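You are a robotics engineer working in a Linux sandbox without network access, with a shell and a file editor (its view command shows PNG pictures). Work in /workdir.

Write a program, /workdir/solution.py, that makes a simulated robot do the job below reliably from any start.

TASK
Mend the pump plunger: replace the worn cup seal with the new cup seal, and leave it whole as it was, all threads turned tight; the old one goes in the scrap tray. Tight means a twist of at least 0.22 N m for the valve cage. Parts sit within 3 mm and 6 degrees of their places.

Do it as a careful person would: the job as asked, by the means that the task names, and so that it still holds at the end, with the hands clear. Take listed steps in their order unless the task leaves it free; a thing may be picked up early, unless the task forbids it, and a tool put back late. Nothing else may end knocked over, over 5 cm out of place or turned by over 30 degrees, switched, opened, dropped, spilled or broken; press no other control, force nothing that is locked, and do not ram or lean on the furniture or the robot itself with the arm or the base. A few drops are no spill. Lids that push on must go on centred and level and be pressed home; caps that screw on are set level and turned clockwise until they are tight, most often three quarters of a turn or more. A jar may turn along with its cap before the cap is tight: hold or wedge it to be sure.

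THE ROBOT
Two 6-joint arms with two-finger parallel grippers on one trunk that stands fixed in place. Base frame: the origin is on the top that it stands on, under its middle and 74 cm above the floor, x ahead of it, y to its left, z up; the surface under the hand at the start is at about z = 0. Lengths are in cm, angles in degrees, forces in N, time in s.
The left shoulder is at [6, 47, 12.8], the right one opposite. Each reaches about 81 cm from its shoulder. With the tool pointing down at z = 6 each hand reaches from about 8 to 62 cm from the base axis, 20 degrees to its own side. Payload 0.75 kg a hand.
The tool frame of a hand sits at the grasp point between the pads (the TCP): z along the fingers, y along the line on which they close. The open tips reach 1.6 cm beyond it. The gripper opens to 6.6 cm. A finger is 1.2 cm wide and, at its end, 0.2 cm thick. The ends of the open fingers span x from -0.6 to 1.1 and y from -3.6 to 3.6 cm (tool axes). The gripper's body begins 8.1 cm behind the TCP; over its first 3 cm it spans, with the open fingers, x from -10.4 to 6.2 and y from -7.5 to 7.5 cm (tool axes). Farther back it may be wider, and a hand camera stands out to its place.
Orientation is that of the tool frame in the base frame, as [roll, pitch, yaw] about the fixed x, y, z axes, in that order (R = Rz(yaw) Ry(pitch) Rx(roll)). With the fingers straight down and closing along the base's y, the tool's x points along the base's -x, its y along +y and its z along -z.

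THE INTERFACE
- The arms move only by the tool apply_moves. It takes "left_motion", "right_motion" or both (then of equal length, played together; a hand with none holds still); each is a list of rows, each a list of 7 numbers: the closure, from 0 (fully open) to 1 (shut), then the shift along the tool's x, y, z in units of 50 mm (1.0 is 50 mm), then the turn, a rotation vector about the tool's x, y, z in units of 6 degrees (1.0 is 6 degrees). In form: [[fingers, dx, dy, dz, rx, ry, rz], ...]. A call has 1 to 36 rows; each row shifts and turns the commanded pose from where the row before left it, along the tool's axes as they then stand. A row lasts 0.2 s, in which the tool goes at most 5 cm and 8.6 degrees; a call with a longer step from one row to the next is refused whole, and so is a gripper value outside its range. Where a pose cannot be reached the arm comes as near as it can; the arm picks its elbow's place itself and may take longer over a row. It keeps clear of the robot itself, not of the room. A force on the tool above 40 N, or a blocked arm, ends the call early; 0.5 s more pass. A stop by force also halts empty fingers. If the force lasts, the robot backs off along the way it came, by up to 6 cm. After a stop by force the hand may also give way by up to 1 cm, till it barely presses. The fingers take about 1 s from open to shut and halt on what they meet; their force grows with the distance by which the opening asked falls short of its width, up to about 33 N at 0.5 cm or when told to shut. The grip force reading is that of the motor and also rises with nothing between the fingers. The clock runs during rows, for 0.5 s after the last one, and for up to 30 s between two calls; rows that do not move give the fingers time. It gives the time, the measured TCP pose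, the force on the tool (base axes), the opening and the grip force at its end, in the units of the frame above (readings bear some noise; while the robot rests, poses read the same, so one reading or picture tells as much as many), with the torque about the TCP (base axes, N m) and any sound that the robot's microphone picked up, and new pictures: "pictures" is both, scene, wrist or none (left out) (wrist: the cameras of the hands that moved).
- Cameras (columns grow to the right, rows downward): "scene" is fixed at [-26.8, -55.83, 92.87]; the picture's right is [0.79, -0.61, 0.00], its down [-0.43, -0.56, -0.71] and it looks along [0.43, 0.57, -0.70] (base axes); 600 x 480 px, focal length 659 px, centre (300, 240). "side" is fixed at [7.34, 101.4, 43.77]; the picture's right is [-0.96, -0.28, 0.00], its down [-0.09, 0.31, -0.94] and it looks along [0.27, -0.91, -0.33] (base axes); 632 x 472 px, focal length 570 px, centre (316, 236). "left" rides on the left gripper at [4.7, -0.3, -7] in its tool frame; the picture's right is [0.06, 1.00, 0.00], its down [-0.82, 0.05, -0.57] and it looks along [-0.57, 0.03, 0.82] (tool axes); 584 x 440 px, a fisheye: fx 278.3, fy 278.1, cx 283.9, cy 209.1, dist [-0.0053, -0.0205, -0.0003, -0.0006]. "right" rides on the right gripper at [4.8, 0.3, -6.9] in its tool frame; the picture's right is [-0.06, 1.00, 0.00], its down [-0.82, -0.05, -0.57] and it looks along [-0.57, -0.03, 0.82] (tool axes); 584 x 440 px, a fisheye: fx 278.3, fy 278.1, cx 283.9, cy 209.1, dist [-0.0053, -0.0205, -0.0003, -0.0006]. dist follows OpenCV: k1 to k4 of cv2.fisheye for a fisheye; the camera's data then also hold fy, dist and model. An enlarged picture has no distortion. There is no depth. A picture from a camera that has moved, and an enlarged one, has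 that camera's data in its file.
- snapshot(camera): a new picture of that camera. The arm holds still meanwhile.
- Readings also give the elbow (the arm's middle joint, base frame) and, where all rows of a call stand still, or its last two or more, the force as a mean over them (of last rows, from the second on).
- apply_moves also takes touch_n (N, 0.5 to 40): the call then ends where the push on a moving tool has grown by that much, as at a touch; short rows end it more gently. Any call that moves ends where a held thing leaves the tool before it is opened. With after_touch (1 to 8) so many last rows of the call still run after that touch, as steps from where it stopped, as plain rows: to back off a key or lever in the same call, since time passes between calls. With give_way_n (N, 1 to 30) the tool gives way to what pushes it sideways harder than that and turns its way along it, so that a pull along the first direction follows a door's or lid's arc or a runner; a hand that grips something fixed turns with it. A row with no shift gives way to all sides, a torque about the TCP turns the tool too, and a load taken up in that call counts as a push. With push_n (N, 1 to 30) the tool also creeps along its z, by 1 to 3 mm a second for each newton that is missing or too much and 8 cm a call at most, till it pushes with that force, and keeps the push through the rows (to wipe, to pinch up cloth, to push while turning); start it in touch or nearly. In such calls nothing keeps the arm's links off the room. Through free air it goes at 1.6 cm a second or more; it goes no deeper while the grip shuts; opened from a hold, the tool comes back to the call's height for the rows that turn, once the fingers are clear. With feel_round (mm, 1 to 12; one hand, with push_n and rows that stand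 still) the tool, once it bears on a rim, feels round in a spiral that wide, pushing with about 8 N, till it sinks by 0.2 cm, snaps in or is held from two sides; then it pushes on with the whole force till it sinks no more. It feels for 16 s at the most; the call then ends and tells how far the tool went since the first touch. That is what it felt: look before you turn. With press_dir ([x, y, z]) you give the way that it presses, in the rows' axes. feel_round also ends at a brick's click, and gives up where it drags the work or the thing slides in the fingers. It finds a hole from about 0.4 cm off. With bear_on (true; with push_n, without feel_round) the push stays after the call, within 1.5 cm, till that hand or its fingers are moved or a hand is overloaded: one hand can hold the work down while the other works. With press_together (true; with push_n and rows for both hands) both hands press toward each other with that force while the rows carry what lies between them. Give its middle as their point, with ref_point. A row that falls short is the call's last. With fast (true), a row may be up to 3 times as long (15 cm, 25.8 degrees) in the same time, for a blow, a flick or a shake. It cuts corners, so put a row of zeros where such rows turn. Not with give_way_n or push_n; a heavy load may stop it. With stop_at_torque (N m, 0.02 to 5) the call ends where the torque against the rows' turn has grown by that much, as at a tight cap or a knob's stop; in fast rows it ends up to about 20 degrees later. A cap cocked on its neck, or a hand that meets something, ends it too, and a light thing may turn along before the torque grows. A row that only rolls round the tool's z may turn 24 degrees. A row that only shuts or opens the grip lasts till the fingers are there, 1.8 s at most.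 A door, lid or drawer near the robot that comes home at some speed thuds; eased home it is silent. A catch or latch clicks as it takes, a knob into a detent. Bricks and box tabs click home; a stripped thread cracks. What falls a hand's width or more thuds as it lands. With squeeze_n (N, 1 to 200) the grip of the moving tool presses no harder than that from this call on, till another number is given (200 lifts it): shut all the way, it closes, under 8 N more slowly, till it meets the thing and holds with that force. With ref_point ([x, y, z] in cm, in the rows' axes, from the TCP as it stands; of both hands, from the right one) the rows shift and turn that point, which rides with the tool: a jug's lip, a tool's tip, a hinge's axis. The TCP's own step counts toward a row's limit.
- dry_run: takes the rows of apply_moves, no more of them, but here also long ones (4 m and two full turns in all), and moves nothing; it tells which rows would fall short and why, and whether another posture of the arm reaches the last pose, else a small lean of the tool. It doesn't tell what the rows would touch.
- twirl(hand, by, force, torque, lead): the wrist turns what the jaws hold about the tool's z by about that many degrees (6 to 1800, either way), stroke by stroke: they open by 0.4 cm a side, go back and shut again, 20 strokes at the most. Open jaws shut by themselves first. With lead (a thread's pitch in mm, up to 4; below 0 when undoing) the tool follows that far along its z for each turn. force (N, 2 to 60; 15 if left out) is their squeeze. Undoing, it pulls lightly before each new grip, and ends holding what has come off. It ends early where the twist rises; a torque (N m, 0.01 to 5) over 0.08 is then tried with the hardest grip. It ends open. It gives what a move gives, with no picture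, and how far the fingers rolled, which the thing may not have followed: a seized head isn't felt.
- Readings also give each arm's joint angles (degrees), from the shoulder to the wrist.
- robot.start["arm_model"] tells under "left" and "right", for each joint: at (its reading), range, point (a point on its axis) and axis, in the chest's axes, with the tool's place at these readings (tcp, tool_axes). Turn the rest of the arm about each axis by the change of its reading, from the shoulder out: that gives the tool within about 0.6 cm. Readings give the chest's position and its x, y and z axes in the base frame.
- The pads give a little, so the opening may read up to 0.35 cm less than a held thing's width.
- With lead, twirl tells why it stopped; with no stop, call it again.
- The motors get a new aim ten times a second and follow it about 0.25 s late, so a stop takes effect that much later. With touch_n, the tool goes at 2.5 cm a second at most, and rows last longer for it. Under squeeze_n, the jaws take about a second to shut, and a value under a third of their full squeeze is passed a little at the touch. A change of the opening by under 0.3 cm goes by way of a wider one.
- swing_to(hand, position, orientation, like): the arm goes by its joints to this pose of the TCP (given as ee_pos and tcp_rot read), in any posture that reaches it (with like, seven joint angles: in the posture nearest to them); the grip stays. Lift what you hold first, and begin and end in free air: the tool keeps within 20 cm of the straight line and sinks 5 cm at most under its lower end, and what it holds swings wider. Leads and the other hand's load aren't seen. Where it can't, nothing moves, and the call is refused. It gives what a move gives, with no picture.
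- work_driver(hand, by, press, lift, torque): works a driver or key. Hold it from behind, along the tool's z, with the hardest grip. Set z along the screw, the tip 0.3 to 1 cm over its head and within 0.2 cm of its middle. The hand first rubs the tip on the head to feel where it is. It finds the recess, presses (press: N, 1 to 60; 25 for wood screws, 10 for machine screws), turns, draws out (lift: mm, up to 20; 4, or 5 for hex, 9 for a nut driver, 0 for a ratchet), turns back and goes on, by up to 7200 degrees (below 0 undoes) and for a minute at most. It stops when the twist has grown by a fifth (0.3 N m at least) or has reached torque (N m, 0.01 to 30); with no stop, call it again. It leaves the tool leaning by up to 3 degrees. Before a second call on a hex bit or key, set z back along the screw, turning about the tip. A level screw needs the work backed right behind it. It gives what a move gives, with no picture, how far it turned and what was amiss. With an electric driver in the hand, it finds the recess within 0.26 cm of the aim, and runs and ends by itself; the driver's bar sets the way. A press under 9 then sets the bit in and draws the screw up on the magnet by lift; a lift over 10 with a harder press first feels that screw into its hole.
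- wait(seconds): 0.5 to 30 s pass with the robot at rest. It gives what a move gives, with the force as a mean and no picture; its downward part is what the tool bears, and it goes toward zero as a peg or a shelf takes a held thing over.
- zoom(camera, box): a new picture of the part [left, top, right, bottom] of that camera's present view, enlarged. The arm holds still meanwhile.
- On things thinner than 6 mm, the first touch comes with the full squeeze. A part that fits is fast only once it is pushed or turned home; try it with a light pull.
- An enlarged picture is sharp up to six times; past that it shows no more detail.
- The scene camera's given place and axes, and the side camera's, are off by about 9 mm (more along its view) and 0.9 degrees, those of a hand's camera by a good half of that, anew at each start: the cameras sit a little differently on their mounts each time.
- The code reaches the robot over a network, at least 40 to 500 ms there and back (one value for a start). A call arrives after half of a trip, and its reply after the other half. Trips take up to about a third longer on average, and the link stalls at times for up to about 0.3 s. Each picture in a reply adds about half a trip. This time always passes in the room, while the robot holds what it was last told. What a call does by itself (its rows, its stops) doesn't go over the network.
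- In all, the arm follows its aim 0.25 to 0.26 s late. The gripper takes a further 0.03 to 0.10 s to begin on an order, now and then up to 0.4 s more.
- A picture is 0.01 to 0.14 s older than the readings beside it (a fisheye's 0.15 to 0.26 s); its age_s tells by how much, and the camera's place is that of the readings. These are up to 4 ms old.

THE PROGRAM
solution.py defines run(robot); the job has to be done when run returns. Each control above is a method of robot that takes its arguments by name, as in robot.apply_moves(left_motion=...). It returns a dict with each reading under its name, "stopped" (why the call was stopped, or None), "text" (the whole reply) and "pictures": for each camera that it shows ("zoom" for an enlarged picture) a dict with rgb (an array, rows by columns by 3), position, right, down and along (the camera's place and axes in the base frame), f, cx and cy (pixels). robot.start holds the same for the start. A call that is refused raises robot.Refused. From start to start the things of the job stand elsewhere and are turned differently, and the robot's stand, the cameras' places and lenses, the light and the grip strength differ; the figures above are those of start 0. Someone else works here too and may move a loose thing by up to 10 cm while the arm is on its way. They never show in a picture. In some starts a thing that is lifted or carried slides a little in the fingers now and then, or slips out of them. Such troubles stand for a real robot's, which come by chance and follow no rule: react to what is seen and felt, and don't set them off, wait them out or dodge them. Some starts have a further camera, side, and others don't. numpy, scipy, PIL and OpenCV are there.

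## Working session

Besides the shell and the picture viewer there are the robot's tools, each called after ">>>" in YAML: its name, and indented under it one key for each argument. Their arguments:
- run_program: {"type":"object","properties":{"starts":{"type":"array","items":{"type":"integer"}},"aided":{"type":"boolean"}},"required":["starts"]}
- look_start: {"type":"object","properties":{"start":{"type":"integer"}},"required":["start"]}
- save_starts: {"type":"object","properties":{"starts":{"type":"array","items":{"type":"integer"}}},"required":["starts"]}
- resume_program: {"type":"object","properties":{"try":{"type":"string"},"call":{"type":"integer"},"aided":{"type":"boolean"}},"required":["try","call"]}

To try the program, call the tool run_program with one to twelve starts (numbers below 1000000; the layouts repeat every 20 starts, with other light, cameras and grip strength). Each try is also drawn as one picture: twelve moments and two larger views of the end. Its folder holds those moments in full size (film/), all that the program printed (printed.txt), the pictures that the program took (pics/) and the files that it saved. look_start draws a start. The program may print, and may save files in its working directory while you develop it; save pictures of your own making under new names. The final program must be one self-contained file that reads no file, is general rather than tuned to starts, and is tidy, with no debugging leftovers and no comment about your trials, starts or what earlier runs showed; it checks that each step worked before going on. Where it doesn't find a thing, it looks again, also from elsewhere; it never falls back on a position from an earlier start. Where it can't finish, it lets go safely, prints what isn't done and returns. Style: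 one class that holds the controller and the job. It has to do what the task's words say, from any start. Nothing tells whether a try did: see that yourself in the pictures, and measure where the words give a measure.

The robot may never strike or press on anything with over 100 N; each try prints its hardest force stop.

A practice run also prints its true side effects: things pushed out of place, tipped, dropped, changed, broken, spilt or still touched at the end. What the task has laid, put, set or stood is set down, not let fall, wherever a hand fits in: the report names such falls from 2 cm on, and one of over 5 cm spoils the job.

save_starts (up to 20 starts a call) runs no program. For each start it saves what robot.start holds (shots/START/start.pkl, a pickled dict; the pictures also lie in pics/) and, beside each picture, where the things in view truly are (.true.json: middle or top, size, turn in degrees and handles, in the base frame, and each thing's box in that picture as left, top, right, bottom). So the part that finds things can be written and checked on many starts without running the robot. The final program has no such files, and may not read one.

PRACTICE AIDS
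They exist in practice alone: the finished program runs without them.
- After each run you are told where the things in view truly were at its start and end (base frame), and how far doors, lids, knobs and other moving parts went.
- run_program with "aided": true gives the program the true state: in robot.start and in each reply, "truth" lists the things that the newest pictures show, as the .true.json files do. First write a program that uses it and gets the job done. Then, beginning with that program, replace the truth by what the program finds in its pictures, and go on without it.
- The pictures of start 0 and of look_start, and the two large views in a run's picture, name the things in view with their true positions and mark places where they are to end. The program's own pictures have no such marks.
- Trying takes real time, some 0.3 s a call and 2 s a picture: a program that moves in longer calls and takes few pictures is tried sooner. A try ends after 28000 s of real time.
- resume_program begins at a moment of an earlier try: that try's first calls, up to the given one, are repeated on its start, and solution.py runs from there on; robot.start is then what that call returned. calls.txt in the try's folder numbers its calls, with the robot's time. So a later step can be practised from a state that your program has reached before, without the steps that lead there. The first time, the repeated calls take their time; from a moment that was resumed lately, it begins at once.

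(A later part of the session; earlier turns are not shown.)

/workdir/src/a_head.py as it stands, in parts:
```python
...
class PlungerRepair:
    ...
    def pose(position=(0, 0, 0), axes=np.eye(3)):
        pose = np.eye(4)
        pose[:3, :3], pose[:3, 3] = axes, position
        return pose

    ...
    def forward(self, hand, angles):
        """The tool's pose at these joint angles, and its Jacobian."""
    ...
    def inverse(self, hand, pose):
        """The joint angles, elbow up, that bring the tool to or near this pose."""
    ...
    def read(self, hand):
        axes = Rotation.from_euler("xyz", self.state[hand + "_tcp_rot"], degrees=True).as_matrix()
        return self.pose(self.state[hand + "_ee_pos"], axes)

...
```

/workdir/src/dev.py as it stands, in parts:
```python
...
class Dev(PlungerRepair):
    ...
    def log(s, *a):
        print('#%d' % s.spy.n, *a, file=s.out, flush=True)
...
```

```bash
cd /workdir; tail -n 22 runs/005_start13/log.txt | cut -c1-700; ls runs/005_start13 runs/005_start13/pics; tail -n 12 runs/005_start0/log.txt | cut -c1-700
```

```text
#61    . apply r n1 t 83.2 p [29.29 -5.93 20.41] tilt [-0.18 -0.16] lag [-0.16 -0.04  1.5 ] [ 2.  -1.   0.2] F [2.6, 3.3, -4.4] M [0.02, -0.04, 0.03] op 6.62 0.1 j6 0.6  
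#61 SETTLE -3.0 -1.4  6.5 |  0.0  0.9 -0.1 |  0.7  1.4 -0.6 |  2.3  0.7 -2.4 |  1.8 -0.5 -3.3 | -0.7 -0.4 -5.4 | -0.9 -0.5 -5.5 | -0.6 -0.4 -1.1
#62    . apply r n2 t 84.5 p [30.79 -5.85 19.3 ] tilt [ 0.   -0.05] lag [ 0.24  0.18 -0.33] [ 0.1  0.  -0. ] F [-9.5, -15.8, -5.2] M [-0.2, 0.22, -0.01] op 6.62 0.1 j6 0.1  
#63    . apply r n1 t 85.7 p [31.   -5.69 18.97] tilt [-0.   -0.06] lag [ 0.28  0.2  -0.34] [ 0.1  0.  -0.1] F [-10.5, -15.7, -5.0] M [-0.22, 0.25, 0.0] op 6.62 0.1 j6 0.0  
#64 SIGHT plate right innov [ 0.01 -0.02  0.  ] [ 0.15 -0.13  0.02] share 1.00 | q [-0.01 -0.26  0.79 -2.74 -0.1  -0.55] cam [-0.01 -0.21 -0.39] [-0.6  -0.09  0.13] sh [ 0.   -0.    0.03] plate [31.02 -5.72 -0.03]
#65    . apply r n2 t 87.9 p [31.19 -5.63 18.94] tilt [-0.06  0.03] lag [ 0.08  0.11 -0.3 ] [-0. -0. -0.] F [-8.5, -12.9, -5.5] M [0.1, -0.15, -0.04] op 4.59 0.0 j6 -0.2  
#66    . apply r n5 t 89.9 p [31.18 -5.58 16.21] tilt [ 0.03 -0.02] lag [-0.08 -0.02 -0.13] [-0.   0.  -0.1] F [5.0, 6.5, 5.1] M [-0.18, 0.21, 0.04] op 4.59 0.1 j6 -0.2  
#67    . apply r n1 t 91.1 p [31.09 -5.59 16.11] tilt [-0.06 -0.18] lag [-0.15 -0.15  0.13] [ 0.2 -0.1  0. ] F [5.9, 9.6, 3.1] M [0.11, -0.17, 0.05] op 4.59 0.1 j6 0.2  
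#68    . apply r n1 t 92.3 p [31.01 -5.73 15.84] tilt [-0.32 -0.6 ] lag [-0.13 -0.14  0.67] [ 0.8 -0.4  0.2] F [8.5, 13.7, 4.1] M [-0.29, 0.05, 0.03] op 4.59 0.0 j6 0.2  
#69    . apply r n1 t 93.5 p [30.99 -5.78 15.84] tilt [-0.38 -0.7 ] lag [-0.1  -0.08  1.21] [ 1.5 -0.8  0.1] F [1.1, 2.6, -4.8] M [0.26, -0.1, -0.02] op 4.59 0.1 j6 -0.1  
#70    . apply r n1 t 94.7 p [31.   -5.71 16.14] tilt [-0.16 -0.14] lag [-0.08 -0.09  1.45] [ 1.6 -0.9  0. ] F [7.0, 11.8, 1.3] M [-0.25, 0.1, 0.02] op 4.59 0.1 j6 -0.1  
#71    . apply r n1 t 95.9 p [30.99 -5.72 16.25] tilt [-0.1  -0.05] lag [-0.05 -0.09  1.57] [ 1.7 -1.  -0.1] F [3.6, 6.3, -3.9] M [0.17, -0.18, -0.03] op 4.59 0.1 j6 -0.1  
#72    . apply r n1 t 97.1 p [30.94 -5.79 16.29] tilt [-0.21 -0.22] lag [ 0.03 -0.02  1.66] [ 1.9 -1.2 -0.2] F [0.6, 0.4, -8.5] M [0.25, -0.14, 0.01] op 4.59 0.1 j6 -0.1  
#73    . apply r n1 t 98.3 p [31.05 -5.76 16.51] tilt [ 0.08 -0.14] lag [0.01 0.02 1.53] [ 2.  -1.2  0.1] F [3.4, 3.6, -4.0] M [-0.1, 0.19, 0.04] op 4.59 0.1 j6 0.3  
#74 SIGHT plate right innov [-0.02 -0.01  0.04] [ 0.18 -0.14  0.01] share 1.00 | q [-0.   -0.03  0.37 -2.73  0.13 -0.56] cam [-0.01 -0.21 -0.39] [-0.6  -0.09  0.13] sh [-0.    0.    0.01] plate [31.04 -5.66 -0.01]
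#75    . apply r n2 t 100.9 p [31.  -5.6 16.6] tilt [0.06 0.05] lag [ 0.1  -0.06  1.44] [ 1.8 -1.2  0.1] F [2.3, 3.5, -1.7] M [-0.22, -0.01, -0.02] op 2.89 33.2 j6 0.3  
#76 SIGHT plate right innov [ 0. -0.  0.] [ 0.12 -0.06  0.03] share 1.00 | q [-0.01 -0.04  0.41 -2.73  0.12 -0.55] cam [-0.01 -0.2  -0.39] [-0.6  -0.09  0.13] sh [-0.    0.    0.02] plate [31.03 -5.68 -0.02]
#76 TRUTH valve cage [30.5, -5.0, 12.7] yaw -90.0 tilt 0 [9.2, 16.3]
#79    . twirl r n0 t 169.0 p [31.25 -5.47 12.59] tilt [ 1.83 -0.23] lag [-0.17 -0.21  5.48] [  -1.6    8.  -175.6] F [-3.5, -6.2, -3.2] M [0.19, -0.26, -0.02] op 6.56 0.1 j6 -175.1  ['fingers rolled: -152.0', 'strokes: 4']
#80 TRUTH valve cage [30.5, -5.0, 12.8] yaw 61.0 tilt 0 [9.3, 16.4]
#81    . twirl r n0 t 200.2 p [31.25 -5.51 12.58] tilt [ 2.98 -1.  ] lag [0.01 0.05 0.03] [ 0.8  1.1 -0.9] F [0.3, -3.1, 0.8] M [0.04, -0.14, 0.0] op 3.34 33.0 j6 -175.2 the arm has no room for the strokes ['fingers rolled: -3.0', 'strokes: 3', 'stopped: the arm has no room for the strokes']
#82 TRUTH valve cage [30.5, -5.0, 12.8] yaw 63.0 tilt 0 [9.3, 16.4]
runs/005_start13:
calls.txt
film
film.png
log.pkl
log.txt
pics
printed.txt
solution.py

runs/005_start13/pics:
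000_left.json
000_left.png
000_right.json
000_right.png
000_scene.json
000_scene.png
000_side.json
000_side.png
004_zoom.json
004_zoom.png
005_zoom.json
005_zoom.png
007_zoom.json
007_zoom.png
010_zoom.json
010_zoom.png
012_zoom.json
012_zoom.png
015_zoom.json
015_zoom.png
078_zoom.json
078_zoom.png
090_zoom.json
090_zoom.png
092_zoom.json
092_zoom.png
094_zoom.json
094_zoom.png
095_zoom.json
095_zoom.png
098_zoom.json
098_zoom.png
101_zoom.json
101_zoom.png
102_zoom.json
102_zoom.png
103_zoom.json
103_zoom.png
#77    . apply l n1 t 93.7 p [32.59  5.8  16.88] tilt [ 0.42 -0.6 ] lag [-0.11 -0.12  0.01] [-0.3 -0.  -0.2] F [4.1, -4.9, 4.2] M [0.27, 0.2, 0.01] op 4.58 0.1 j6 -2.2  
#78    . apply l n1 t 94.7 p [32.54  5.81 16.71] tilt [ 0.27 -0.53] lag [-0.14 -0.05 -0.34] [0.2 0.3 0.1] F [4.6, -5.7, 5.9] M [0.22, 0.18, -0.04] op 4.58 0.1 j6 -2.6  
#79    . apply l n1 t 95.8 p [32.51  5.84 16.63] tilt [ 0.35 -0.3 ] lag [-0.14 -0.01 -0.6 ] [ 0.5  0.6 -0.1] F [0.7, -1.6, 5.4] M [-0.12, -0.05, -0.01] op 4.58 0.1 j6 -2.0  
#80    . apply l n1 t 97.1 p [32.49  5.83 16.19] tilt [-0.04  0.18] lag [-0.12  0.04 -0.43] [ 0.3  0.6 -0.1] F [-5.1, 8.1, -1.0] M [-0.26, -0.12, 0.03] op 4.58 0.1 j6 -2.2  
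#81 SIGHT plate left innov [-0.03  0.08 -0.  ] [0.04 0.07 0.02] share 1.00 | q [-0.02  0.49 -0.53 -3.74 -1.92  1.22] cam [ 0.28 -0.29 -0.12] [-0.16 -0.01  0.06] sh [ 0.    0.   -0.03] plate [32.55  5.82  0.03]
#82    . apply l n2 t 99.3 p [32.58  5.76 16.11] tilt [-0.26  0.49] lag [-0.14 -0.01 -0.29] [ 0.1  0.4 -0.1] F [-7.0, 9.6, 0.2] M [-0.25, -0.45, 0.01] op 2.9 33.4 j6 -2.2  
#83 SIGHT plate left innov [-0.01  0.03  0.01] [ 0.03  0.13 -0.  ] share 1.00 | q [-0.03  0.58 -0.75 -3.75 -1.79  1.26] cam [ 0.28 -0.29 -0.12] [-0.16 -0.01  0.06] sh [ 0.    0.   -0.04] plate [32.56  5.81  0.04]
#83 TRUTH valve cage [30.5, 5.0, 12.7] yaw -90.0 tilt 0 [9.2, 16.3]
#86    . twirl l n0 t 160.7 p [32.55  6.01 20.96] tilt [-0.52  0.48] lag [-0.11 -0.28 -5.13] [ -14.8    0.5 -176.4] F [-9.4, 13.5, -9.6] M [-0.21, -0.25, 0.03] op 6.58 0.0 j6 175.1 the force on the tool changed by as much as was asked; the commanded pose is now the measured one ['stopped: the force on the tool changed by as much as was asked; the commanded pose is now the measured one', 'fingers rolled: -173.0', 'strokes: 4']
#87 TRUTH valve cage [30.5, 5.0, 12.8] yaw 85.0 tilt 0 [9.3, 16.4]
#88    . twirl l n0 t 164.2 p [32.59  6.   21.07] tilt [-0.48  0.39] lag [-0.04  0.01 -0.11] [ 0.1  0.  -0. ] F [-1.3, 1.6, -2.2] M [-0.06, 0.01, 0.01] op 0.02 25.6 j6 175.1 the jaws are shut, and hold nothing ['fingers rolled: 0.0', 'strokes: 0', 'stopped: the jaws are shut, and hold nothing']
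#89 TRUTH valve cage [30.5, 5.0, 12.8] yaw 85.0 tilt 0 [9.3, 16.4]
```

View /workdir/start0/pics/000_scene.png

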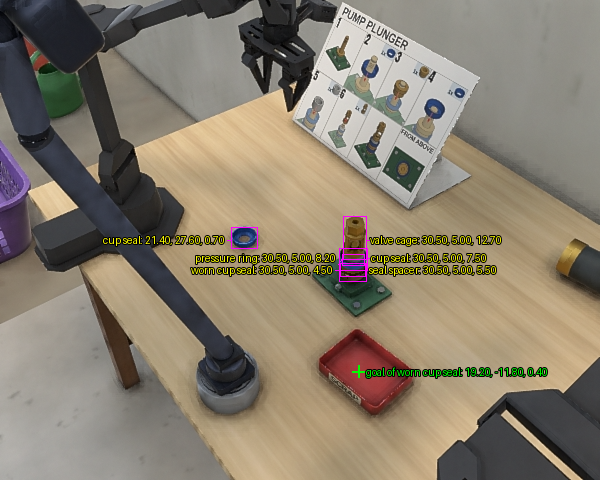

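```bash
cd /workdir; cat > tools/off.py <<'E'
import pickle, sys, numpy as np, importlib.util, glob
np.set_printoptions(precision=2, suppress=True, linewidth=220)
def cls():
    src=''.join(open(f).read() for f in sorted(glob.glob('/workdir/src/[a-h]_*.py'))); ns={}
    open('/tmp/_cls.py','w').write(src)
    exec(compile(src,'/tmp/_cls.py','exec'),ns); return ns['PlungerRepair']
class R:
    def __init__(s,start): s.start=start
    class Refused(Exception): pass
def load(run):
    L=pickle.load(open(glob.glob('/workdir/runs/%s/log.pkl'%run)[0],'rb')); s=cls()(R(L['start'])); s.error=L['error']; s.plate=L['plate']; return s,L
E
cat > /tmp/j.py <<'E'
import sys; sys.path.insert(0,'/workdir/tools')
from off import *
for run,h in (('005_start0','left'),('005_start13','right')):
    s,L=load(run); prev=None; pc=None
    for n,name,k,r,aim in L['calls']:
        if name!='apply_moves' or h+'_motion' not in k: continue
        s.state=r; q=np.degrees(s.inverse(h,s.read(h))); c=np.degrees(s.inverse(h,aim[h]))
        if prev is not None and n<62: print('%3d %2d'%(n,len(k[h+'_motion'])),'dc',' '.join('%6.2f'%v for v in c-pc),'| dq',' '.join('%6.2f'%v for v in q-prev),'| lag',' '.join('%5.2f'%v for v in c-q))
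        prev=q; pc=c
E
python3 /tmp/j.py
```

```text
  5  4 dc  -0.00  14.53  -6.04   3.79  -6.30  -0.08 | dq   0.29  14.67  -5.74   3.41  -6.61  -0.63 | lag -0.06  0.21 -0.50  0.38 -0.15  0.04
  7  5 dc  -0.02  -0.04   0.06   0.04  -0.08 109.99 | dq   0.02   0.10  -0.18   0.19  -0.32 109.19 | lag -0.10  0.07 -0.25  0.23  0.09  0.84
  9  2 dc   0.00   0.00   0.00   0.00   0.00   0.00 | dq  -0.03   0.05  -0.13   0.03   0.04   0.78 | lag -0.06  0.03 -0.12  0.20  0.05  0.07
 11 10 dc   0.03  -0.00   0.00  -0.09  -0.00 -219.99 | dq   0.01   0.05  -0.12  -0.06   0.28 -219.26 | lag -0.04 -0.03 -0.00  0.17 -0.23 -0.66
 13  5 dc  -0.01   0.04  -0.06   0.04   0.08 110.00 | dq  -0.03  -0.04   0.05   0.01  -0.11 108.48 | lag -0.03  0.05 -0.11  0.20 -0.03  0.85
 14  6 dc  -2.48   3.55  -1.34   0.10  -2.46  -0.27 | dq  -2.32   3.04  -1.02   0.01  -2.47   0.63 | lag -0.18  0.57 -0.43  0.29 -0.02 -0.04
 15  1 dc  -0.15   0.52  -0.35   0.09   0.02  -0.89 | dq  -0.10   0.92  -0.79   0.07   0.31  -0.57 | lag -0.24  0.17  0.01  0.30 -0.32 -0.36
 16  1 dc  -0.06  -0.40   0.47   0.02  -0.31  -0.33 | dq  -0.12  -0.09   0.13   0.08  -0.10  -0.61 | lag -0.19 -0.14  0.35  0.24 -0.52 -0.08
 17  1 dc   0.06  -0.31   0.33  -0.07  -0.21   0.29 | dq  -0.01   0.01   0.34   0.01  -0.66   0.15 | lag -0.12 -0.46  0.35  0.16 -0.07  0.06
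 18  1 dc   0.06  -0.32  -0.01  -0.08   0.46   0.14 | dq  -0.00   0.02   0.27  -0.01   0.11   0.11 | lag -0.06 -0.80  0.07  0.09  0.27  0.09
 19  1 dc   0.06  -0.33  -0.29  -0.07   0.36   0.03 | dq   0.01  -0.05  -0.17  -0.01   0.82   0.06 | lag -0.01 -1.08 -0.05  0.04 -0.19  0.06
 20  1 dc   0.05  -0.28  -0.11  -0.06  -0.47  -0.03 | dq  -0.01  -0.00  -0.11   0.01  -0.49  -0.04 | lag  0.06 -1.36 -0.05 -0.03 -0.18  0.07
 21  1 dc   0.06  -0.28  -0.01  -0.07   0.02   0.01 | dq   0.04   0.04  -0.14   0.00   0.20   0.05 | lag  0.08 -1.67  0.08 -0.11 -0.35  0.02
 22  5 dc   0.89  -5.66   6.03  -0.07  -0.75  -0.03 | dq   0.96  -5.33   5.55  -0.39  -0.94   0.05 | lag  0.01 -2.00  0.56  0.21 -0.17 -0.05
 23  1 dc  -0.08  -0.44   0.77   0.32   0.02  -0.09 | dq   0.01  -0.62   0.95   0.09  -0.02   0.02 | lag -0.08 -1.82  0.38  0.43 -0.13 -0.16
 24  1 dc  -0.09   0.18  -0.15   0.22   0.01  -0.11 | dq   0.00  -0.03   0.07  -0.00  -0.04   0.00 | lag -0.17 -1.61  0.16  0.66 -0.08 -0.27
 25  1 dc  -0.09   0.21  -0.22   0.22   0.05  -0.11 | dq  -0.10  -0.01   0.02   0.60   0.01  -0.04 | lag -0.16 -1.39 -0.07  0.28 -0.04 -0.34
 26  1 dc   0.02   0.22  -0.24  -0.38   0.04  -0.09 | dq  -0.01  -0.07   0.09  -0.31  -0.11  -0.25 | lag -0.13 -1.10 -0.40  0.21  0.11 -0.18
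 27  1 dc   0.03   0.29  -0.33  -0.08   0.15   0.18 | dq   0.03  -0.01  -0.34   0.01   0.04   0.04 | lag -0.13 -0.80 -0.39  0.12  0.22 -0.03
 28  1 dc  -0.00   0.29   0.02  -0.09   0.11   0.14 | dq  -0.01   0.01  -0.14  -0.00   0.24  -0.10 | lag -0.12 -0.52 -0.22  0.04  0.09  0.20
 29  1 dc   0.01   0.28   0.16  -0.08  -0.13   0.24 | dq  -0.00   0.04  -0.35  -0.19   0.48   0.51 | lag -0.11 -0.28  0.29  0.15 -0.52 -0.07
 30  4 dc  -1.66   2.88  -2.57   0.11  -0.16  -0.27 | dq  -1.58   2.50  -2.33  -0.01  -0.15  -0.29 | lag -0.18  0.10  0.06  0.27 -0.54 -0.04
 31  1 dc  -0.08   0.39  -0.26   0.12   0.01   0.03 | dq  -0.08   0.35  -0.17  -0.00   0.03   0.02 | lag -0.18  0.14 -0.03  0.39 -0.56 -0.03
 32  1 dc   0.00   0.04  -0.09   0.13  -0.02   0.01 | dq  -0.00   0.04  -0.06   0.00  -0.08  -0.01 | lag -0.17  0.15 -0.06  0.51 -0.50 -0.01
 33  1 dc   0.01   0.01  -0.03   0.12   0.05   0.02 | dq   0.01  -0.01  -0.01   0.41  -0.27   0.03 | lag -0.17  0.17 -0.08  0.23 -0.18 -0.03
 34  1 dc   0.00   0.02  -0.02  -0.29   0.33  -0.02 | dq  -0.01   0.01  -0.05  -0.20   0.03  -0.03 | lag -0.15  0.18 -0.05  0.14  0.12 -0.01
 35  1 dc   0.02   0.01   0.03  -0.09   0.29   0.02 | dq  -0.02   0.17  -0.11  -0.01   0.24  -0.00 | lag -0.11  0.01  0.09  0.06  0.17  0.01
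 36  1 dc   0.03  -0.17   0.14  -0.08   0.05   0.02 | dq   0.00   0.08  -0.13  -0.00   0.14   0.01 | lag -0.08 -0.24  0.36 -0.01  0.08  0.01
 37  1 dc   0.03  -0.25   0.27  -0.08  -0.09   0.01 | dq  -0.02  -0.13   0.33  -0.00  -0.20  -0.04 | lag -0.03 -0.36  0.30 -0.09  0.19  0.06
 38  2 dc  -1.12   0.56   0.32  -0.07  -0.95   0.04 | dq  -0.82   0.04   0.15  -0.30  -0.40   0.02 | lag -0.32  0.16  0.46  0.14 -0.35  0.08
 39  1 dc  -0.29   0.53   0.14   0.22  -0.53   0.02 | dq  -0.38   0.03   0.28   0.21  -0.61   0.01 | lag -0.24  0.66  0.33  0.15 -0.28  0.10
 40  1 dc   0.09   0.50  -0.14   0.02   0.07   0.02 | dq  -0.03   0.34   0.16  -0.01  -0.11   0.06 | lag -0.12  0.82  0.03  0.18 -0.11  0.05
 41  1 dc   0.12   0.15  -0.28   0.03   0.17  -0.04 | dq  -0.01   0.14   0.05  -0.01   0.01  -0.01 | lag  0.01  0.83 -0.30  0.21  0.06  0.03
 42  1 dc   0.13   0.01  -0.33   0.03   0.16  -0.03 | dq  -0.00   0.10   0.13  -0.01  -0.12  -0.11 | lag  0.14  0.74 -0.76  0.25  0.34  0.10
 43  1 dc   0.13  -0.09  -0.46   0.04   0.28   0.08 | dq   0.13   0.49  -0.91   0.00   0.61   0.17 | lag  0.14  0.15 -0.32  0.28  0.02  0.02
 44  1 dc   0.00  -0.58   0.45   0.03  -0.32  -0.09 | dq   0.13  -0.03   0.09   0.01  -0.26   0.12 | lag  0.01 -0.40  0.05  0.31 -0.05 -0.19
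 45  1 dc  -0.13  -0.54   0.35   0.03  -0.06  -0.21 | dq   0.01  -0.02   0.11  -0.01  -0.07  -0.30 | lag -0.13 -0.92  0.29  0.35 -0.03 -0.10
 46  5 dc   1.65   4.38  -9.57   0.05   4.93   0.13 | dq   1.51   2.95  -8.57   0.07   4.63   0.12 | lag  0.01  0.52 -0.72  0.33  0.27 -0.09
 47  2 dc   0.13   1.44  -1.07  -0.03   0.37  -0.02 | dq   0.04   1.93  -1.77  -0.03   0.75  -0.11 | lag  0.10  0.03 -0.01  0.33 -0.11  0.00
 48  1 dc   0.09  -0.51   0.74  -0.00  -0.40   0.09 | dq   0.04   0.04  -0.08   0.00  -0.07   0.03 | lag  0.15 -0.52  0.80  0.32 -0.45  0.06
 49  1 dc   0.05  -0.54   0.80  -0.01  -0.32   0.05 | dq   0.13  -0.02   0.55  -0.01  -0.14   0.12 | lag  0.07 -1.04  1.04  0.32 -0.64 -0.01
 50  1 dc  -0.08  -0.52   0.24   0.00  -0.19  -0.07 | dq   0.02  -0.03   0.76   0.09  -0.62  -0.00 | lag -0.04 -1.52  0.53  0.23 -0.20 -0.08
 51  2 dc  -0.10  -0.46  -0.56  -0.09   0.46  -0.06 | dq   0.01  -0.10   0.06  -0.00   0.24   0.03 | lag -0.15 -1.88 -0.09  0.15  0.01 -0.17
 52  2 dc  -0.12  -0.33  -0.65  -0.08   0.22  -0.10 | dq  -0.10  -0.47  -0.25  -0.09   0.32  -0.10 | lag -0.17 -1.75 -0.49  0.16 -0.08 -0.17
 53  1 dc  -0.02   0.08  -0.31   0.00  -0.14   0.00 | dq  -0.00   0.00  -0.85   0.03   0.15   0.01 | lag -0.19 -1.67  0.05  0.14 -0.37 -0.18
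 54  6 dc   0.43  -7.95  13.62  -0.03  -5.35  -0.02 | dq   0.09  -7.94  13.51  -0.04  -5.66  -0.17 | lag  0.15 -1.67  0.16  0.15 -0.06 -0.02
 55  1 dc   0.35   0.01   0.27   0.02   0.14   0.17 | dq   0.43  -0.09   0.18  -0.20  -0.00   0.01 | lag  0.08 -1.57  0.25  0.37  0.08  0.14
 56  1 dc  -0.08   0.10   0.09   0.22   0.14   0.16 | dq   0.03  -0.10   0.23   0.30  -0.02   0.06 | lag -0.04 -1.37  0.11  0.30  0.24  0.24
 57  1 dc  -0.11   0.20  -0.14  -0.08   0.16   0.10 | dq   0.00  -0.02  -0.01   0.00   0.31   0.22 | lag -0.15 -1.16 -0.02  0.22  0.09  0.11
 58  1 dc  -0.12   0.22  -0.13  -0.07  -0.15  -0.13 | dq  -0.01   0.04  -0.10  -0.00   0.16  -0.00 | lag -0.26 -0.98 -0.05  0.15 -0.22 -0.01
 59  1 dc  -0.10   0.18  -0.03  -0.07  -0.31  -0.13 | dq  -0.07  -0.09   0.12  -0.10  -0.13   0.02 | lag -0.30 -0.71 -0.19  0.18 -0.41 -0.16
 60  1 dc  -0.04   0.27  -0.15   0.03  -0.18  -0.14 | dq  -0.06   0.07  -0.15   0.00  -0.12  -0.06 | lag -0.28 -0.51 -0.19  0.20 -0.47 -0.23
 61  1 dc   0.02   0.20  -0.00   0.02  -0.06  -0.08 | dq  -0.01   0.02  -0.05   0.00  -0.07  -0.02 | lag -0.25 -0.33 -0.15  0.22 -0.47 -0.29
  5  4 dc   0.00  14.65  -6.11   2.26  -8.89  -0.04 | dq  -0.00  12.59  -5.13   2.41  -8.95  -0.48 | lag -0.04  0.49 -0.18 -0.06 -0.46 -0.01
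  7  5 dc   0.02  -0.01   0.02  -0.04  -0.07 -109.99 | dq   0.06   0.17  -0.24  -0.12  -0.39 -109.23 | lag -0.08  0.31  0.08  0.02 -0.14 -0.77
  9  2 dc   0.00   0.00   0.00   0.00   0.00   0.00 | dq  -0.06   0.01   0.06   0.01  -0.05  -0.56 | lag -0.02  0.30  0.02  0.01 -0.09 -0.21
 11 10 dc  -0.02  -0.03   0.04   0.09  -0.01 219.99 | dq  -0.01   0.04  -0.06   0.13   0.13 218.98 | lag -0.02  0.23  0.12 -0.03 -0.24  0.81
 13  5 dc  -0.00   0.04  -0.06  -0.04   0.08 -110.00 | dq   0.01   0.00   0.02  -0.02  -0.00 -108.70 | lag -0.03  0.27  0.05 -0.06 -0.15 -0.49
 14  5 dc  -1.85  -0.11   4.87   0.42  -4.61   0.16 | dq  -1.82   0.06   4.20   0.39  -4.34  -0.57 | lag -0.06  0.09  0.72 -0.02 -0.42  0.24
 15  1 dc  -0.04  -0.20   0.72   0.03  -0.29   0.72 | dq  -0.02  -0.03   0.71  -0.00  -0.32   0.77 | lag -0.08 -0.08  0.73  0.01 -0.39  0.19
 16  1 dc  -0.02  -0.18   0.02   0.03   0.02  -0.04 | dq   0.02   0.05   0.06   0.00  -0.01   0.02 | lag -0.12 -0.31  0.69  0.05 -0.36  0.13
 17  1 dc  -0.04  -0.23  -0.04   0.03   0.03  -0.06 | dq  -0.09   0.02   0.06  -0.00  -0.18  -0.00 | lag -0.07 -0.56  0.59  0.08 -0.14  0.07
 18  1 dc   0.05  -0.25  -0.11   0.03   0.22  -0.06 | dq  -0.01  -0.02   0.05  -0.00  -0.03  -0.01 | lag -0.01 -0.79  0.44  0.11  0.11  0.02
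 19  1 dc   0.06  -0.22  -0.16   0.03   0.25  -0.05 | dq   0.01   0.01  -0.03   0.01   0.52   0.04 | lag  0.04 -1.02  0.30  0.14 -0.16 -0.06
 20  1 dc   0.05  -0.23  -0.13   0.03  -0.27  -0.09 | dq   0.02   0.02  -0.08   0.20  -0.14   0.02 | lag  0.08 -1.27  0.25 -0.03 -0.29 -0.17
 21  1 dc   0.03  -0.24  -0.06  -0.17  -0.13  -0.11 | dq   0.02  -0.06   0.02  -0.00  -0.05  -0.19 | lag  0.09 -1.45  0.17 -0.19 -0.37 -0.10
 22  5 dc   3.01   1.14  -4.45  -0.17   2.97   0.07 | dq   2.89  -0.08  -4.08  -0.20   2.46   0.09 | lag  0.21 -0.23 -0.20 -0.16  0.14 -0.12
 23  2 dc   0.11   1.14  -0.26   0.04   0.49  -0.02 | dq   0.28   0.74  -0.71  -0.19   0.88  -0.09 | lag  0.03  0.17  0.25  0.07 -0.26 -0.05
 24  1 dc  -0.17   0.42   0.42   0.22  -0.38   0.08 | dq  -0.11   0.29  -0.16   0.20  -0.13  -0.09 | lag -0.03  0.30  0.83  0.09 -0.51  0.12
 25  1 dc  -0.07   0.14   0.56   0.02  -0.25   0.17 | dq  -0.03   0.11   0.42  -0.00  -0.24   0.16 | lag -0.07  0.33  0.97  0.12 -0.52  0.12
 26  1 dc  -0.04   0.02   0.16   0.02  -0.02   0.01 | dq   0.03  -0.00   0.59  -0.00  -0.40   0.11 | lag -0.14  0.35  0.54  0.14 -0.14  0.02
 27  1 dc  -0.07   0.01  -0.41   0.02   0.37  -0.10 | dq  -0.02   0.07  -0.05   0.00   0.08  -0.01 | lag -0.19  0.29  0.18  0.17  0.15 -0.07
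 28  1 dc  -0.05  -0.06  -0.37   0.02   0.29  -0.09 | dq  -0.18  -0.03   0.06   0.21   0.48  -0.04 | lag -0.06  0.26 -0.25 -0.02 -0.03 -0.12
 29  1 dc   0.13  -0.02  -0.43  -0.18  -0.18  -0.05 | dq  -0.01   0.07  -0.61  -0.00   0.24   0.00 | lag  0.08  0.17 -0.06 -0.20 -0.45 -0.17
 30  4 dc  -1.86   1.43  -1.23  -0.18  -0.53  -0.04 | dq  -1.79   0.81  -0.85  -0.31  -0.84  -0.46 | lag  0.01  0.79 -0.45 -0.08 -0.13  0.25
 31  1 dc  -0.07   0.63  -0.40   0.12   0.32   0.41 | dq  -0.04   0.95  -0.73  -0.00   0.27   0.27 | lag -0.02  0.47 -0.12  0.05 -0.08  0.38
 32  1 dc  -0.04  -0.33   0.36   0.12   0.04   0.14 | dq  -0.02   0.08  -0.12   0.20   0.33   0.32 | lag -0.04  0.06  0.36 -0.03 -0.36  0.21
 33  1 dc  -0.01  -0.41   0.47  -0.08  -0.28  -0.18 | dq  -0.03  -0.01   0.00   0.00   0.01  -0.03 | lag -0.02 -0.34  0.83 -0.11 -0.66  0.06
 34  1 dc   0.02  -0.39   0.46  -0.08  -0.29  -0.14 | dq   0.02  -0.09   0.46  -0.30  -0.47   0.07 | lag -0.03 -0.64  0.83  0.12 -0.48 -0.16
 35  1 dc  -0.01  -0.30   0.00   0.23   0.18  -0.22 | dq  -0.01   0.09   0.01   0.00   0.11  -0.30 | lag -0.02 -1.03  0.82  0.34 -0.41 -0.07
 36  1 dc   0.00  -0.39  -0.02   0.22   0.07   0.09 | dq   0.00  -0.04   0.35   0.30  -0.10  -0.08 | lag -0.02 -1.38  0.45  0.26 -0.24  0.09
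 37  1 dc   0.00  -0.33  -0.39  -0.08   0.18   0.16 | dq  -0.04   0.00  -0.77   0.10   0.77   0.01 | lag  0.02 -1.71  0.83  0.08 -0.83  0.25
 38  3 dc  -0.80   1.27  -0.68  -0.19  -1.12   0.14 | dq  -0.70  -0.05  -0.00  -0.02  -1.56   0.22 | lag -0.09 -0.39  0.15 -0.09 -0.39  0.17
 39  2 dc  -0.10   1.36  -0.78  -0.17   0.51  -0.07 | dq  -0.10   0.56  -0.49  -0.10   0.02  -0.00 | lag -0.09  0.41 -0.14 -0.16  0.10  0.10
 40  1 dc  -0.01   0.81  -0.32  -0.07   0.49  -0.07 | dq  -0.03   0.83  -0.49  -0.09   0.56  -0.01 | lag -0.07  0.39  0.03 -0.14  0.03  0.04
 41  1 dc   0.02  -0.03   0.18   0.03  -0.07  -0.06 | dq   0.00   0.13  -0.12   0.00   0.19   0.01 | lag -0.05  0.23  0.33 -0.11 -0.23 -0.02
 42  1 dc   0.02  -0.16   0.30   0.02  -0.26  -0.07 | dq  -0.01   0.01   0.02  -0.00  -0.03  -0.01 | lag -0.02  0.07  0.60 -0.09 -0.46 -0.08
 43  1 dc   0.03  -0.16   0.27   0.02  -0.23  -0.06 | dq  -0.00  -0.00   0.02  -0.00  -0.02  -0.00 | lag  0.01 -0.10  0.85 -0.06 -0.66 -0.14
 44  1 dc   0.03  -0.16   0.25   0.02  -0.21  -0.06 | dq  -0.01   0.01   0.00  -0.00  -0.01  -0.01 | lag  0.05 -0.27  1.09 -0.04 -0.86 -0.18
 45  1 dc   0.04  -0.17   0.25   0.02  -0.19  -0.05 | dq  -0.01   0.09  -0.06  -0.00  -0.04  -0.01 | lag  0.10 -0.54  1.39 -0.02 -1.01 -0.21
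 46  5 dc  -1.24  -5.11   5.93   0.03  -0.97  -0.03 | dq  -0.99  -3.60   6.28   0.10  -1.46  -0.45 | lag -0.15 -2.04  1.04 -0.09 -0.52  0.21
 47  3 dc  -0.25  -1.48  -0.38  -0.08   0.49   0.42 | dq  -0.32  -1.64   0.30  -0.10   0.02   0.57 | lag -0.09 -1.87  0.37 -0.06 -0.05  0.06
 48  1 dc   0.06   0.10  -0.54   0.04   0.41  -0.15 | dq   0.02  -0.05  -0.16  -0.10   0.51   0.04 | lag -0.04 -1.73 -0.01  0.07 -0.15 -0.14
 49  1 dc   0.04   0.14  -0.36   0.13  -0.11  -0.19 | dq  -0.09  -0.02  -0.43   0.30   0.06  -0.46 | lag  0.08 -1.57  0.05 -0.10 -0.32  0.13
 50  1 dc   0.13   0.14   0.08  -0.18  -0.17   0.27 | dq   0.03   0.01  -0.11  -0.10  -0.10   0.01 | lag  0.19 -1.44  0.24 -0.18 -0.40  0.38
 51  1 dc   0.11   0.13   0.18  -0.08  -0.07   0.26 | dq   0.01  -0.10   0.07  -0.01  -0.19   0.30 | lag  0.29 -1.21  0.35 -0.25 -0.28  0.34
 52  1 dc   0.09   0.23   0.11  -0.06   0.12  -0.05 | dq   0.20  -0.08   0.10  -0.30  -0.12   0.18 | lag  0.17 -0.90  0.37 -0.01 -0.03  0.11
 53  1 dc  -0.11   0.31   0.01   0.24   0.24  -0.22 | dq   0.00   0.04  -0.05   0.11   0.41  -0.07 | lag  0.06 -0.63  0.42  0.13 -0.20 -0.04
 54  6 dc   3.62   2.74  -3.26   0.13   0.69  -0.14 | dq   3.39   1.43  -2.46   0.30   0.33  -0.07 | lag  0.29  0.67 -0.37 -0.04  0.16 -0.11
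 55  2 dc   0.22   1.33  -0.86  -0.16   0.41  -0.08 | dq   0.30   1.44  -1.02  -0.09   0.58  -0.08 | lag  0.21  0.56 -0.21 -0.11 -0.01 -0.12
 56  1 dc  -0.07  -0.13   0.19  -0.08  -0.20  -0.00 | dq   0.06   0.32  -0.40   0.00   0.28  -0.13 | lag  0.08  0.11  0.38 -0.19 -0.49  0.01
 57  1 dc  -0.13  -0.45   0.59  -0.08  -0.48   0.13 | dq  -0.00   0.08   0.21  -0.21  -0.60   0.15 | lag -0.04 -0.43  0.76 -0.06 -0.37 -0.01
 58  1 dc  -0.13  -0.53   0.37   0.13   0.13  -0.03 | dq  -0.10   0.03   0.12  -0.10   0.05  -0.01 | lag -0.07 -0.99  1.02  0.16 -0.30 -0.03
 59  1 dc  -0.03  -0.56   0.24   0.23   0.08  -0.02 | dq  -0.02  -0.06   0.51   0.11   0.25  -0.00 | lag -0.08 -1.48  0.75  0.28 -0.47 -0.05
 60  1 dc  -0.01  -0.48  -0.28   0.12  -0.17  -0.01 | dq  -0.10  -0.13   0.24   0.20  -0.21   0.01 | lag  0.01 -1.83  0.23  0.20 -0.43 -0.07
 61  1 dc   0.09  -0.33  -0.54  -0.08   0.04  -0.03 | dq   0.01  -0.34  -0.32  -0.00   0.06   0.01 | lag  0.09 -1.81  0.01  0.13 -0.46 -0.11
```

```bash
cd /workdir; ls runs/004_start7 runs/003_start0; cat > /tmp/j2.py <<'E'
import sys; sys.path.insert(0,'/workdir/tools')
import pickle
L=pickle.load(open('/workdir/runs/004_start7/log.pkl','rb'))
print(type(L), L.keys() if isinstance(L,dict) else len(L))
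x=L['calls'][3] if isinstance(L,dict) and 'calls' in L else L[3] if not isinstance(L,dict) else None
print(str(x)[:1500])
E
python3 /tmp/j2.py; head -c 1500 runs/004_start7/calls.txt
```

```text
runs/003_start0:
calls.txt
film
film.png
log.pkl
pics
printed.txt
solution.py

runs/004_start7:
calls.txt
film
film.png
log.pkl
pics
printed.txt
solution.py
<class 'list'> 50
{'tag': '(0, 0, 21, 0)', 'h': 'left', 'cmd': {'left': (array([30.5, 10. , 21. ]), array([[-5.52097343e-01,  8.33779661e-01,  1.02108559e-16],
       [ 8.33779661e-01,  5.52097343e-01,  6.76124244e-17],
       [ 6.16297582e-33,  1.22464680e-16, -1.00000000e+00]])), 'right': (array([ 22., -35.,  33.]), array([[-1.00000000e+00,  1.22464680e-16,  1.49975978e-32],
       [ 1.22464680e-16,  1.00000000e+00,  1.22464680e-16],
       [ 0.00000000e+00,  1.22464680e-16, -1.00000000e+00]]))}, 'r': {'stopped': None, 'text': "time: 6.1\nleft_ee_pos: [30.37, 10.44, 21.07]\nleft_tcp_rot: [179.8, 0.0, 123.9]\nleft_wrist_force: [-8.2, 12.4, -4.5]\nleft_moment: [0.37, 0.12, 0.05]\nleft_opening: 6.58\nleft_grip_force: 0.2\nleft_joint angles: [56.4, 15.9, 0.0, 72.1, -0.2, 92.0, 0.3]\nleft_elbow: [13.35, 35.37, 39.94]\nright_ee_pos: [22.16, -34.69, 32.84]\nright_tcp_rot: [-179.5, -0.1, -179.9]\nright_wrist_force: [7.2, 3.4, 6.1]\nright_moment: [0.12, 0.0, 0.07]\nright_opening: 6.6\nright_grip_force: 0.2\nright_joint angles: [37.7, -25.8, 0.0, 95.5, -0.4, 110.7, 37.4]\nright_elbow: [-0.22, -51.52, 42.37]\nleft joints allow a turn about the tool's z of: [170.0, -170.0]\nchest position: [0.0, -0.0, 12.81]\nchest axes: [[1.0, 0.0, 0.0], [0.0, 1.0, 0.0], [0.0, 0.0, 1.0]]", 'time': 6.1, 'left_ee_pos': [30.37, 10.44, 21.07], 'left_tcp_rot': [179.8, 0.0, 123.9], 'left_wrist_force': [-8.2, 12.4, -4.5], 'left_moment': [0.37, 0.12, 0.05],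 'left_opening': 6.58, 'left_grip_force': 0.2, 'left_joint angles': [56
1 1.5 s apply_moves
2 3.0 s apply_moves
3 6.1 s apply_moves
4 6.2 s zoom
5 8.7 s apply_moves
6 8.8 s zoom
7 11.2 s apply_moves
8 11.3 s zoom
9 15.1 s apply_moves
10 15.2 s zoom
11 17.6 s apply_moves
12 17.7 s zoom
13 20.2 s apply_moves
14 20.2 s zoom
15 24.3 s apply_moves
16 24.4 s zoom
17 25.6 s apply_moves
18 25.7 s zoom
19 26.9 s apply_moves
20 27.0 s zoom
21 28.0 s apply_moves
22 28.1 s zoom
23 29.1 s apply_moves
24 29.2 s zoom
25 30.4 s apply_moves
26 30.5 s zoom
27 31.8 s apply_moves
28 31.9 s zoom
29 33.1 s apply_moves
30 33.2 s zoom
31 34.4 s apply_moves
32 34.5 s zoom
33 36.5 s apply_moves
34 36.6 s zoom
35 38.2 s apply_moves
36 38.3 s zoom
37 40.2 s apply_moves
38 40.2 s zoom
39 41.9 s apply_moves
40 42.0 s zoom
41 43.6 s apply_moves
42 43.7 s zoom
43 46.2 s apply_moves
44 46.3 s zoom
45 50.1 s apply_moves
46 50.2 s zoom
47 52.6 s apply_moves
48 52.7 s zoom
49 55.3 s apply_moves
```

```bash
cd /workdir; cat > /tmp/j2.py <<'E'
import sys; sys.path.insert(0,'/workdir/tools')
from off import *
for st in (7,9,14,15):
    L=pickle.load(open('/workdir/runs/004_start%d/log.pkl'%st,'rb'))
    s=cls()(R(pickle.load(open('/workdir/shots/%d/start.pkl'%st,'rb'))))
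    prev={}
    print('start',st)
    rows=[]
    for x in L:
        if 'cmd' not in x: continue
        h=x['h']; s.state=x['r']; q=s.inverse(h,s.read(h)); J=s.forward(h,q)[1]; q=np.degrees(q); c=np.degrees(s.inverse(h,s.pose(*x['cmd'][h])))
        if h in prev:
            dq=q-prev[h]
            rows.append((h[0],-J[2,1],-J[2,2],dq,c-q))
        prev[h]=q
    for j in range(5):
        for sg in (1,-1):
            v=[(r[1] if j!=2 else r[2],r[4][j],r[0],r[3][j]) for r in rows if sg*r[3][j]>.8]
            v.sort()
            print(' J%d %+d'%(j+1,sg),' '.join('%s%.0f:%.2f'%(c,a,b) if j in(1,) else '%.2f'%b for a,b,c,d in v))
E
python3 /tmp/j2.py
```

```text
start 7Traceback (most recent call last):
  File "/tmp/j2.py", line 11, in <module>
    h=x['h']; s.state=x['r']; q=s.inverse(h,s.read(h)); J=s.forward(h,q)[1]; q=np.degrees(q); c=np.degrees(s.inverse(h,s.pose(*x['cmd'][h])))
      ~^^^^^
KeyError: 'h'
```

```bash
cd /workdir; sed -i "s/if 'cmd' not in x: continue/if 'cmd' not in x or 'h' not in x or 'r' not in x: continue/" /tmp/j2.py; python3 /tmp/j2.py
```

```text
start 7
 J1 +1 -0.06 0.08 0.13 0.10
 J1 -1 0.32 -0.17 -0.04 0.02 -0.16
 J2 +1 l32:0.66 l39:0.49 l44:0.94 l44:0.64 l46:1.02
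 J2 -1 l20:-0.62 l25:-0.17 l25:-0.78 l32:-1.20 l35:-1.25 l35:-1.45 l42:-1.68 l44:-1.27
 J3 +1 0.40 0.60 0.30 -0.57 0.28 0.37
 J3 -1 -0.25 -0.59 -0.43 -1.25 -0.31 0.01 -1.45 -0.76
 J4 +1 
 J4 -1 
 J5 +1 0.19 0.23 0.13 0.05 -0.06 0.52 0.72
 J5 -1 -0.10 -0.51 -0.00 0.31 0.24
start 9
 J1 +1 0.01 -0.06 -0.18 0.10 0.07 0.04 0.01 -0.03 -0.07
 J1 -1 -0.32 0.57 -0.38 -0.22 0.06 -0.21 -0.31 -0.33 -0.36
 J2 +1 r37:0.88 l37:0.58 l44:0.83 r44:0.28 l49:1.05 l49:0.84 r49:0.80 r49:0.35 l51:1.02 r51:0.48
 J2 -1 r20:-0.13 l20:-0.30 r29:0.29 l29:0.07 r29:-0.68 l29:-0.81 r37:-0.76 l37:-1.23 l39:-0.97 r39:-1.21 r40:-1.08 l40:-1.28 l46:-1.42 r47:-1.70 l49:-1.79 r49:-1.85
 J3 +1 -0.15 0.09 0.26 0.09 0.15 0.43 0.21 0.43 0.12 0.28 0.53 0.44 -1.21
 J3 -1 -0.91 -0.23 -0.99 -1.02 -0.48 -1.20 -0.88 -0.41 -0.38 -1.30 -0.74 -1.04 -0.20 -0.35
 J4 +1 
 J4 -1 
 J5 +1 0.54 0.69 0.55 0.24 0.59 0.41 0.39 0.22 0.05 -0.22 0.29 0.70 0.26 0.20
 J5 -1 -0.24 -0.20 -0.03 -0.04 -0.07 -0.15 -0.30 0.02 0.39 -0.16 -0.34 -0.18
start 14
 J1 +1 0.08 -0.21 -0.28 0.31 0.11 0.02 0.03 0.08 -0.01
 J1 -1 0.81 0.63 0.04 -0.47 -0.13 -0.50 -0.21 -0.25 -0.31
 J2 +1 r37:1.25 l37:1.03 l44:1.11 r44:0.58 l49:0.63 r49:0.72 r49:0.58 l49:0.68 r51:0.60 l51:0.74
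 J2 -1 l20:-0.17 r20:-0.10 r29:0.45 l29:0.28 l29:-0.48 r29:-0.66 r37:-0.43 l37:-0.88 l40:-1.04 r40:-1.34 r40:-1.24 l40:-1.14 r46:-1.52 l46:-1.40 r49:-1.96 l50:-1.71
 J3 +1 0.53 -0.24 0.79 0.32 0.09 0.73 -0.07 -0.67 0.35 -1.14 -0.07 -0.00 -0.35 0.33
 J3 -1 -1.13 -0.52 -0.58 -0.69 -0.43 -0.91 -1.09 -0.57 0.07 -0.31 -0.66 -0.52 -0.39 -1.02
 J4 +1 
 J4 -1 
 J5 +1 0.01 0.57 0.31 0.25 0.53 0.42 -0.16 0.21 0.51 0.06 0.33 0.24 0.24 0.57
 J5 -1 0.40 -0.10 0.14 0.07 0.17 -0.31 0.20 0.10 -0.59 0.02 -0.37 -0.04
start 15
 J1 +1 0.15 0.05 -0.16 0.11 0.11 0.02 0.20 0.02 0.06
 J1 -1 0.73 0.68 -0.35 -0.05 -0.01 -0.21 -0.18 -0.15 -0.21
 J2 +1 l38:1.09 r39:0.80 l46:0.88 r46:0.70 r51:0.85 l51:0.56 l51:0.31 r51:0.06 l53:0.32 r53:0.24
 J2 -1 r20:-0.17 l20:-0.20 r31:0.11 l31:0.34 r31:-0.48 l31:-0.56 l39:-0.94 r39:-0.98 l41:-0.90 r41:-0.96 r41:-1.02 l41:-1.13 r48:-1.53 l48:-1.65 r51:-1.80 l51:-1.96
 J3 +1 0.17 0.10 -0.19 0.03 0.35 0.83 -0.02 -0.12 0.12 0.51 0.16 0.08 0.28
 J3 -1 0.27 -0.13 -0.86 -1.36 -1.16 -0.62 0.43 -0.03 -0.95 -0.88 -0.52 -1.04 -0.64 -0.84
 J4 +1 -0.43
 J4 -1 
 J5 +1 0.36 0.33 0.39 0.36 0.75 0.43 0.41 0.40 0.17 0.10 0.39 0.16 -0.09 -0.30
 J5 -1 -0.09 -0.22 -0.10 -0.06 -0.03 -0.18 -0.03 -0.36 -0.18 -0.49 -0.35 -0.48
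```

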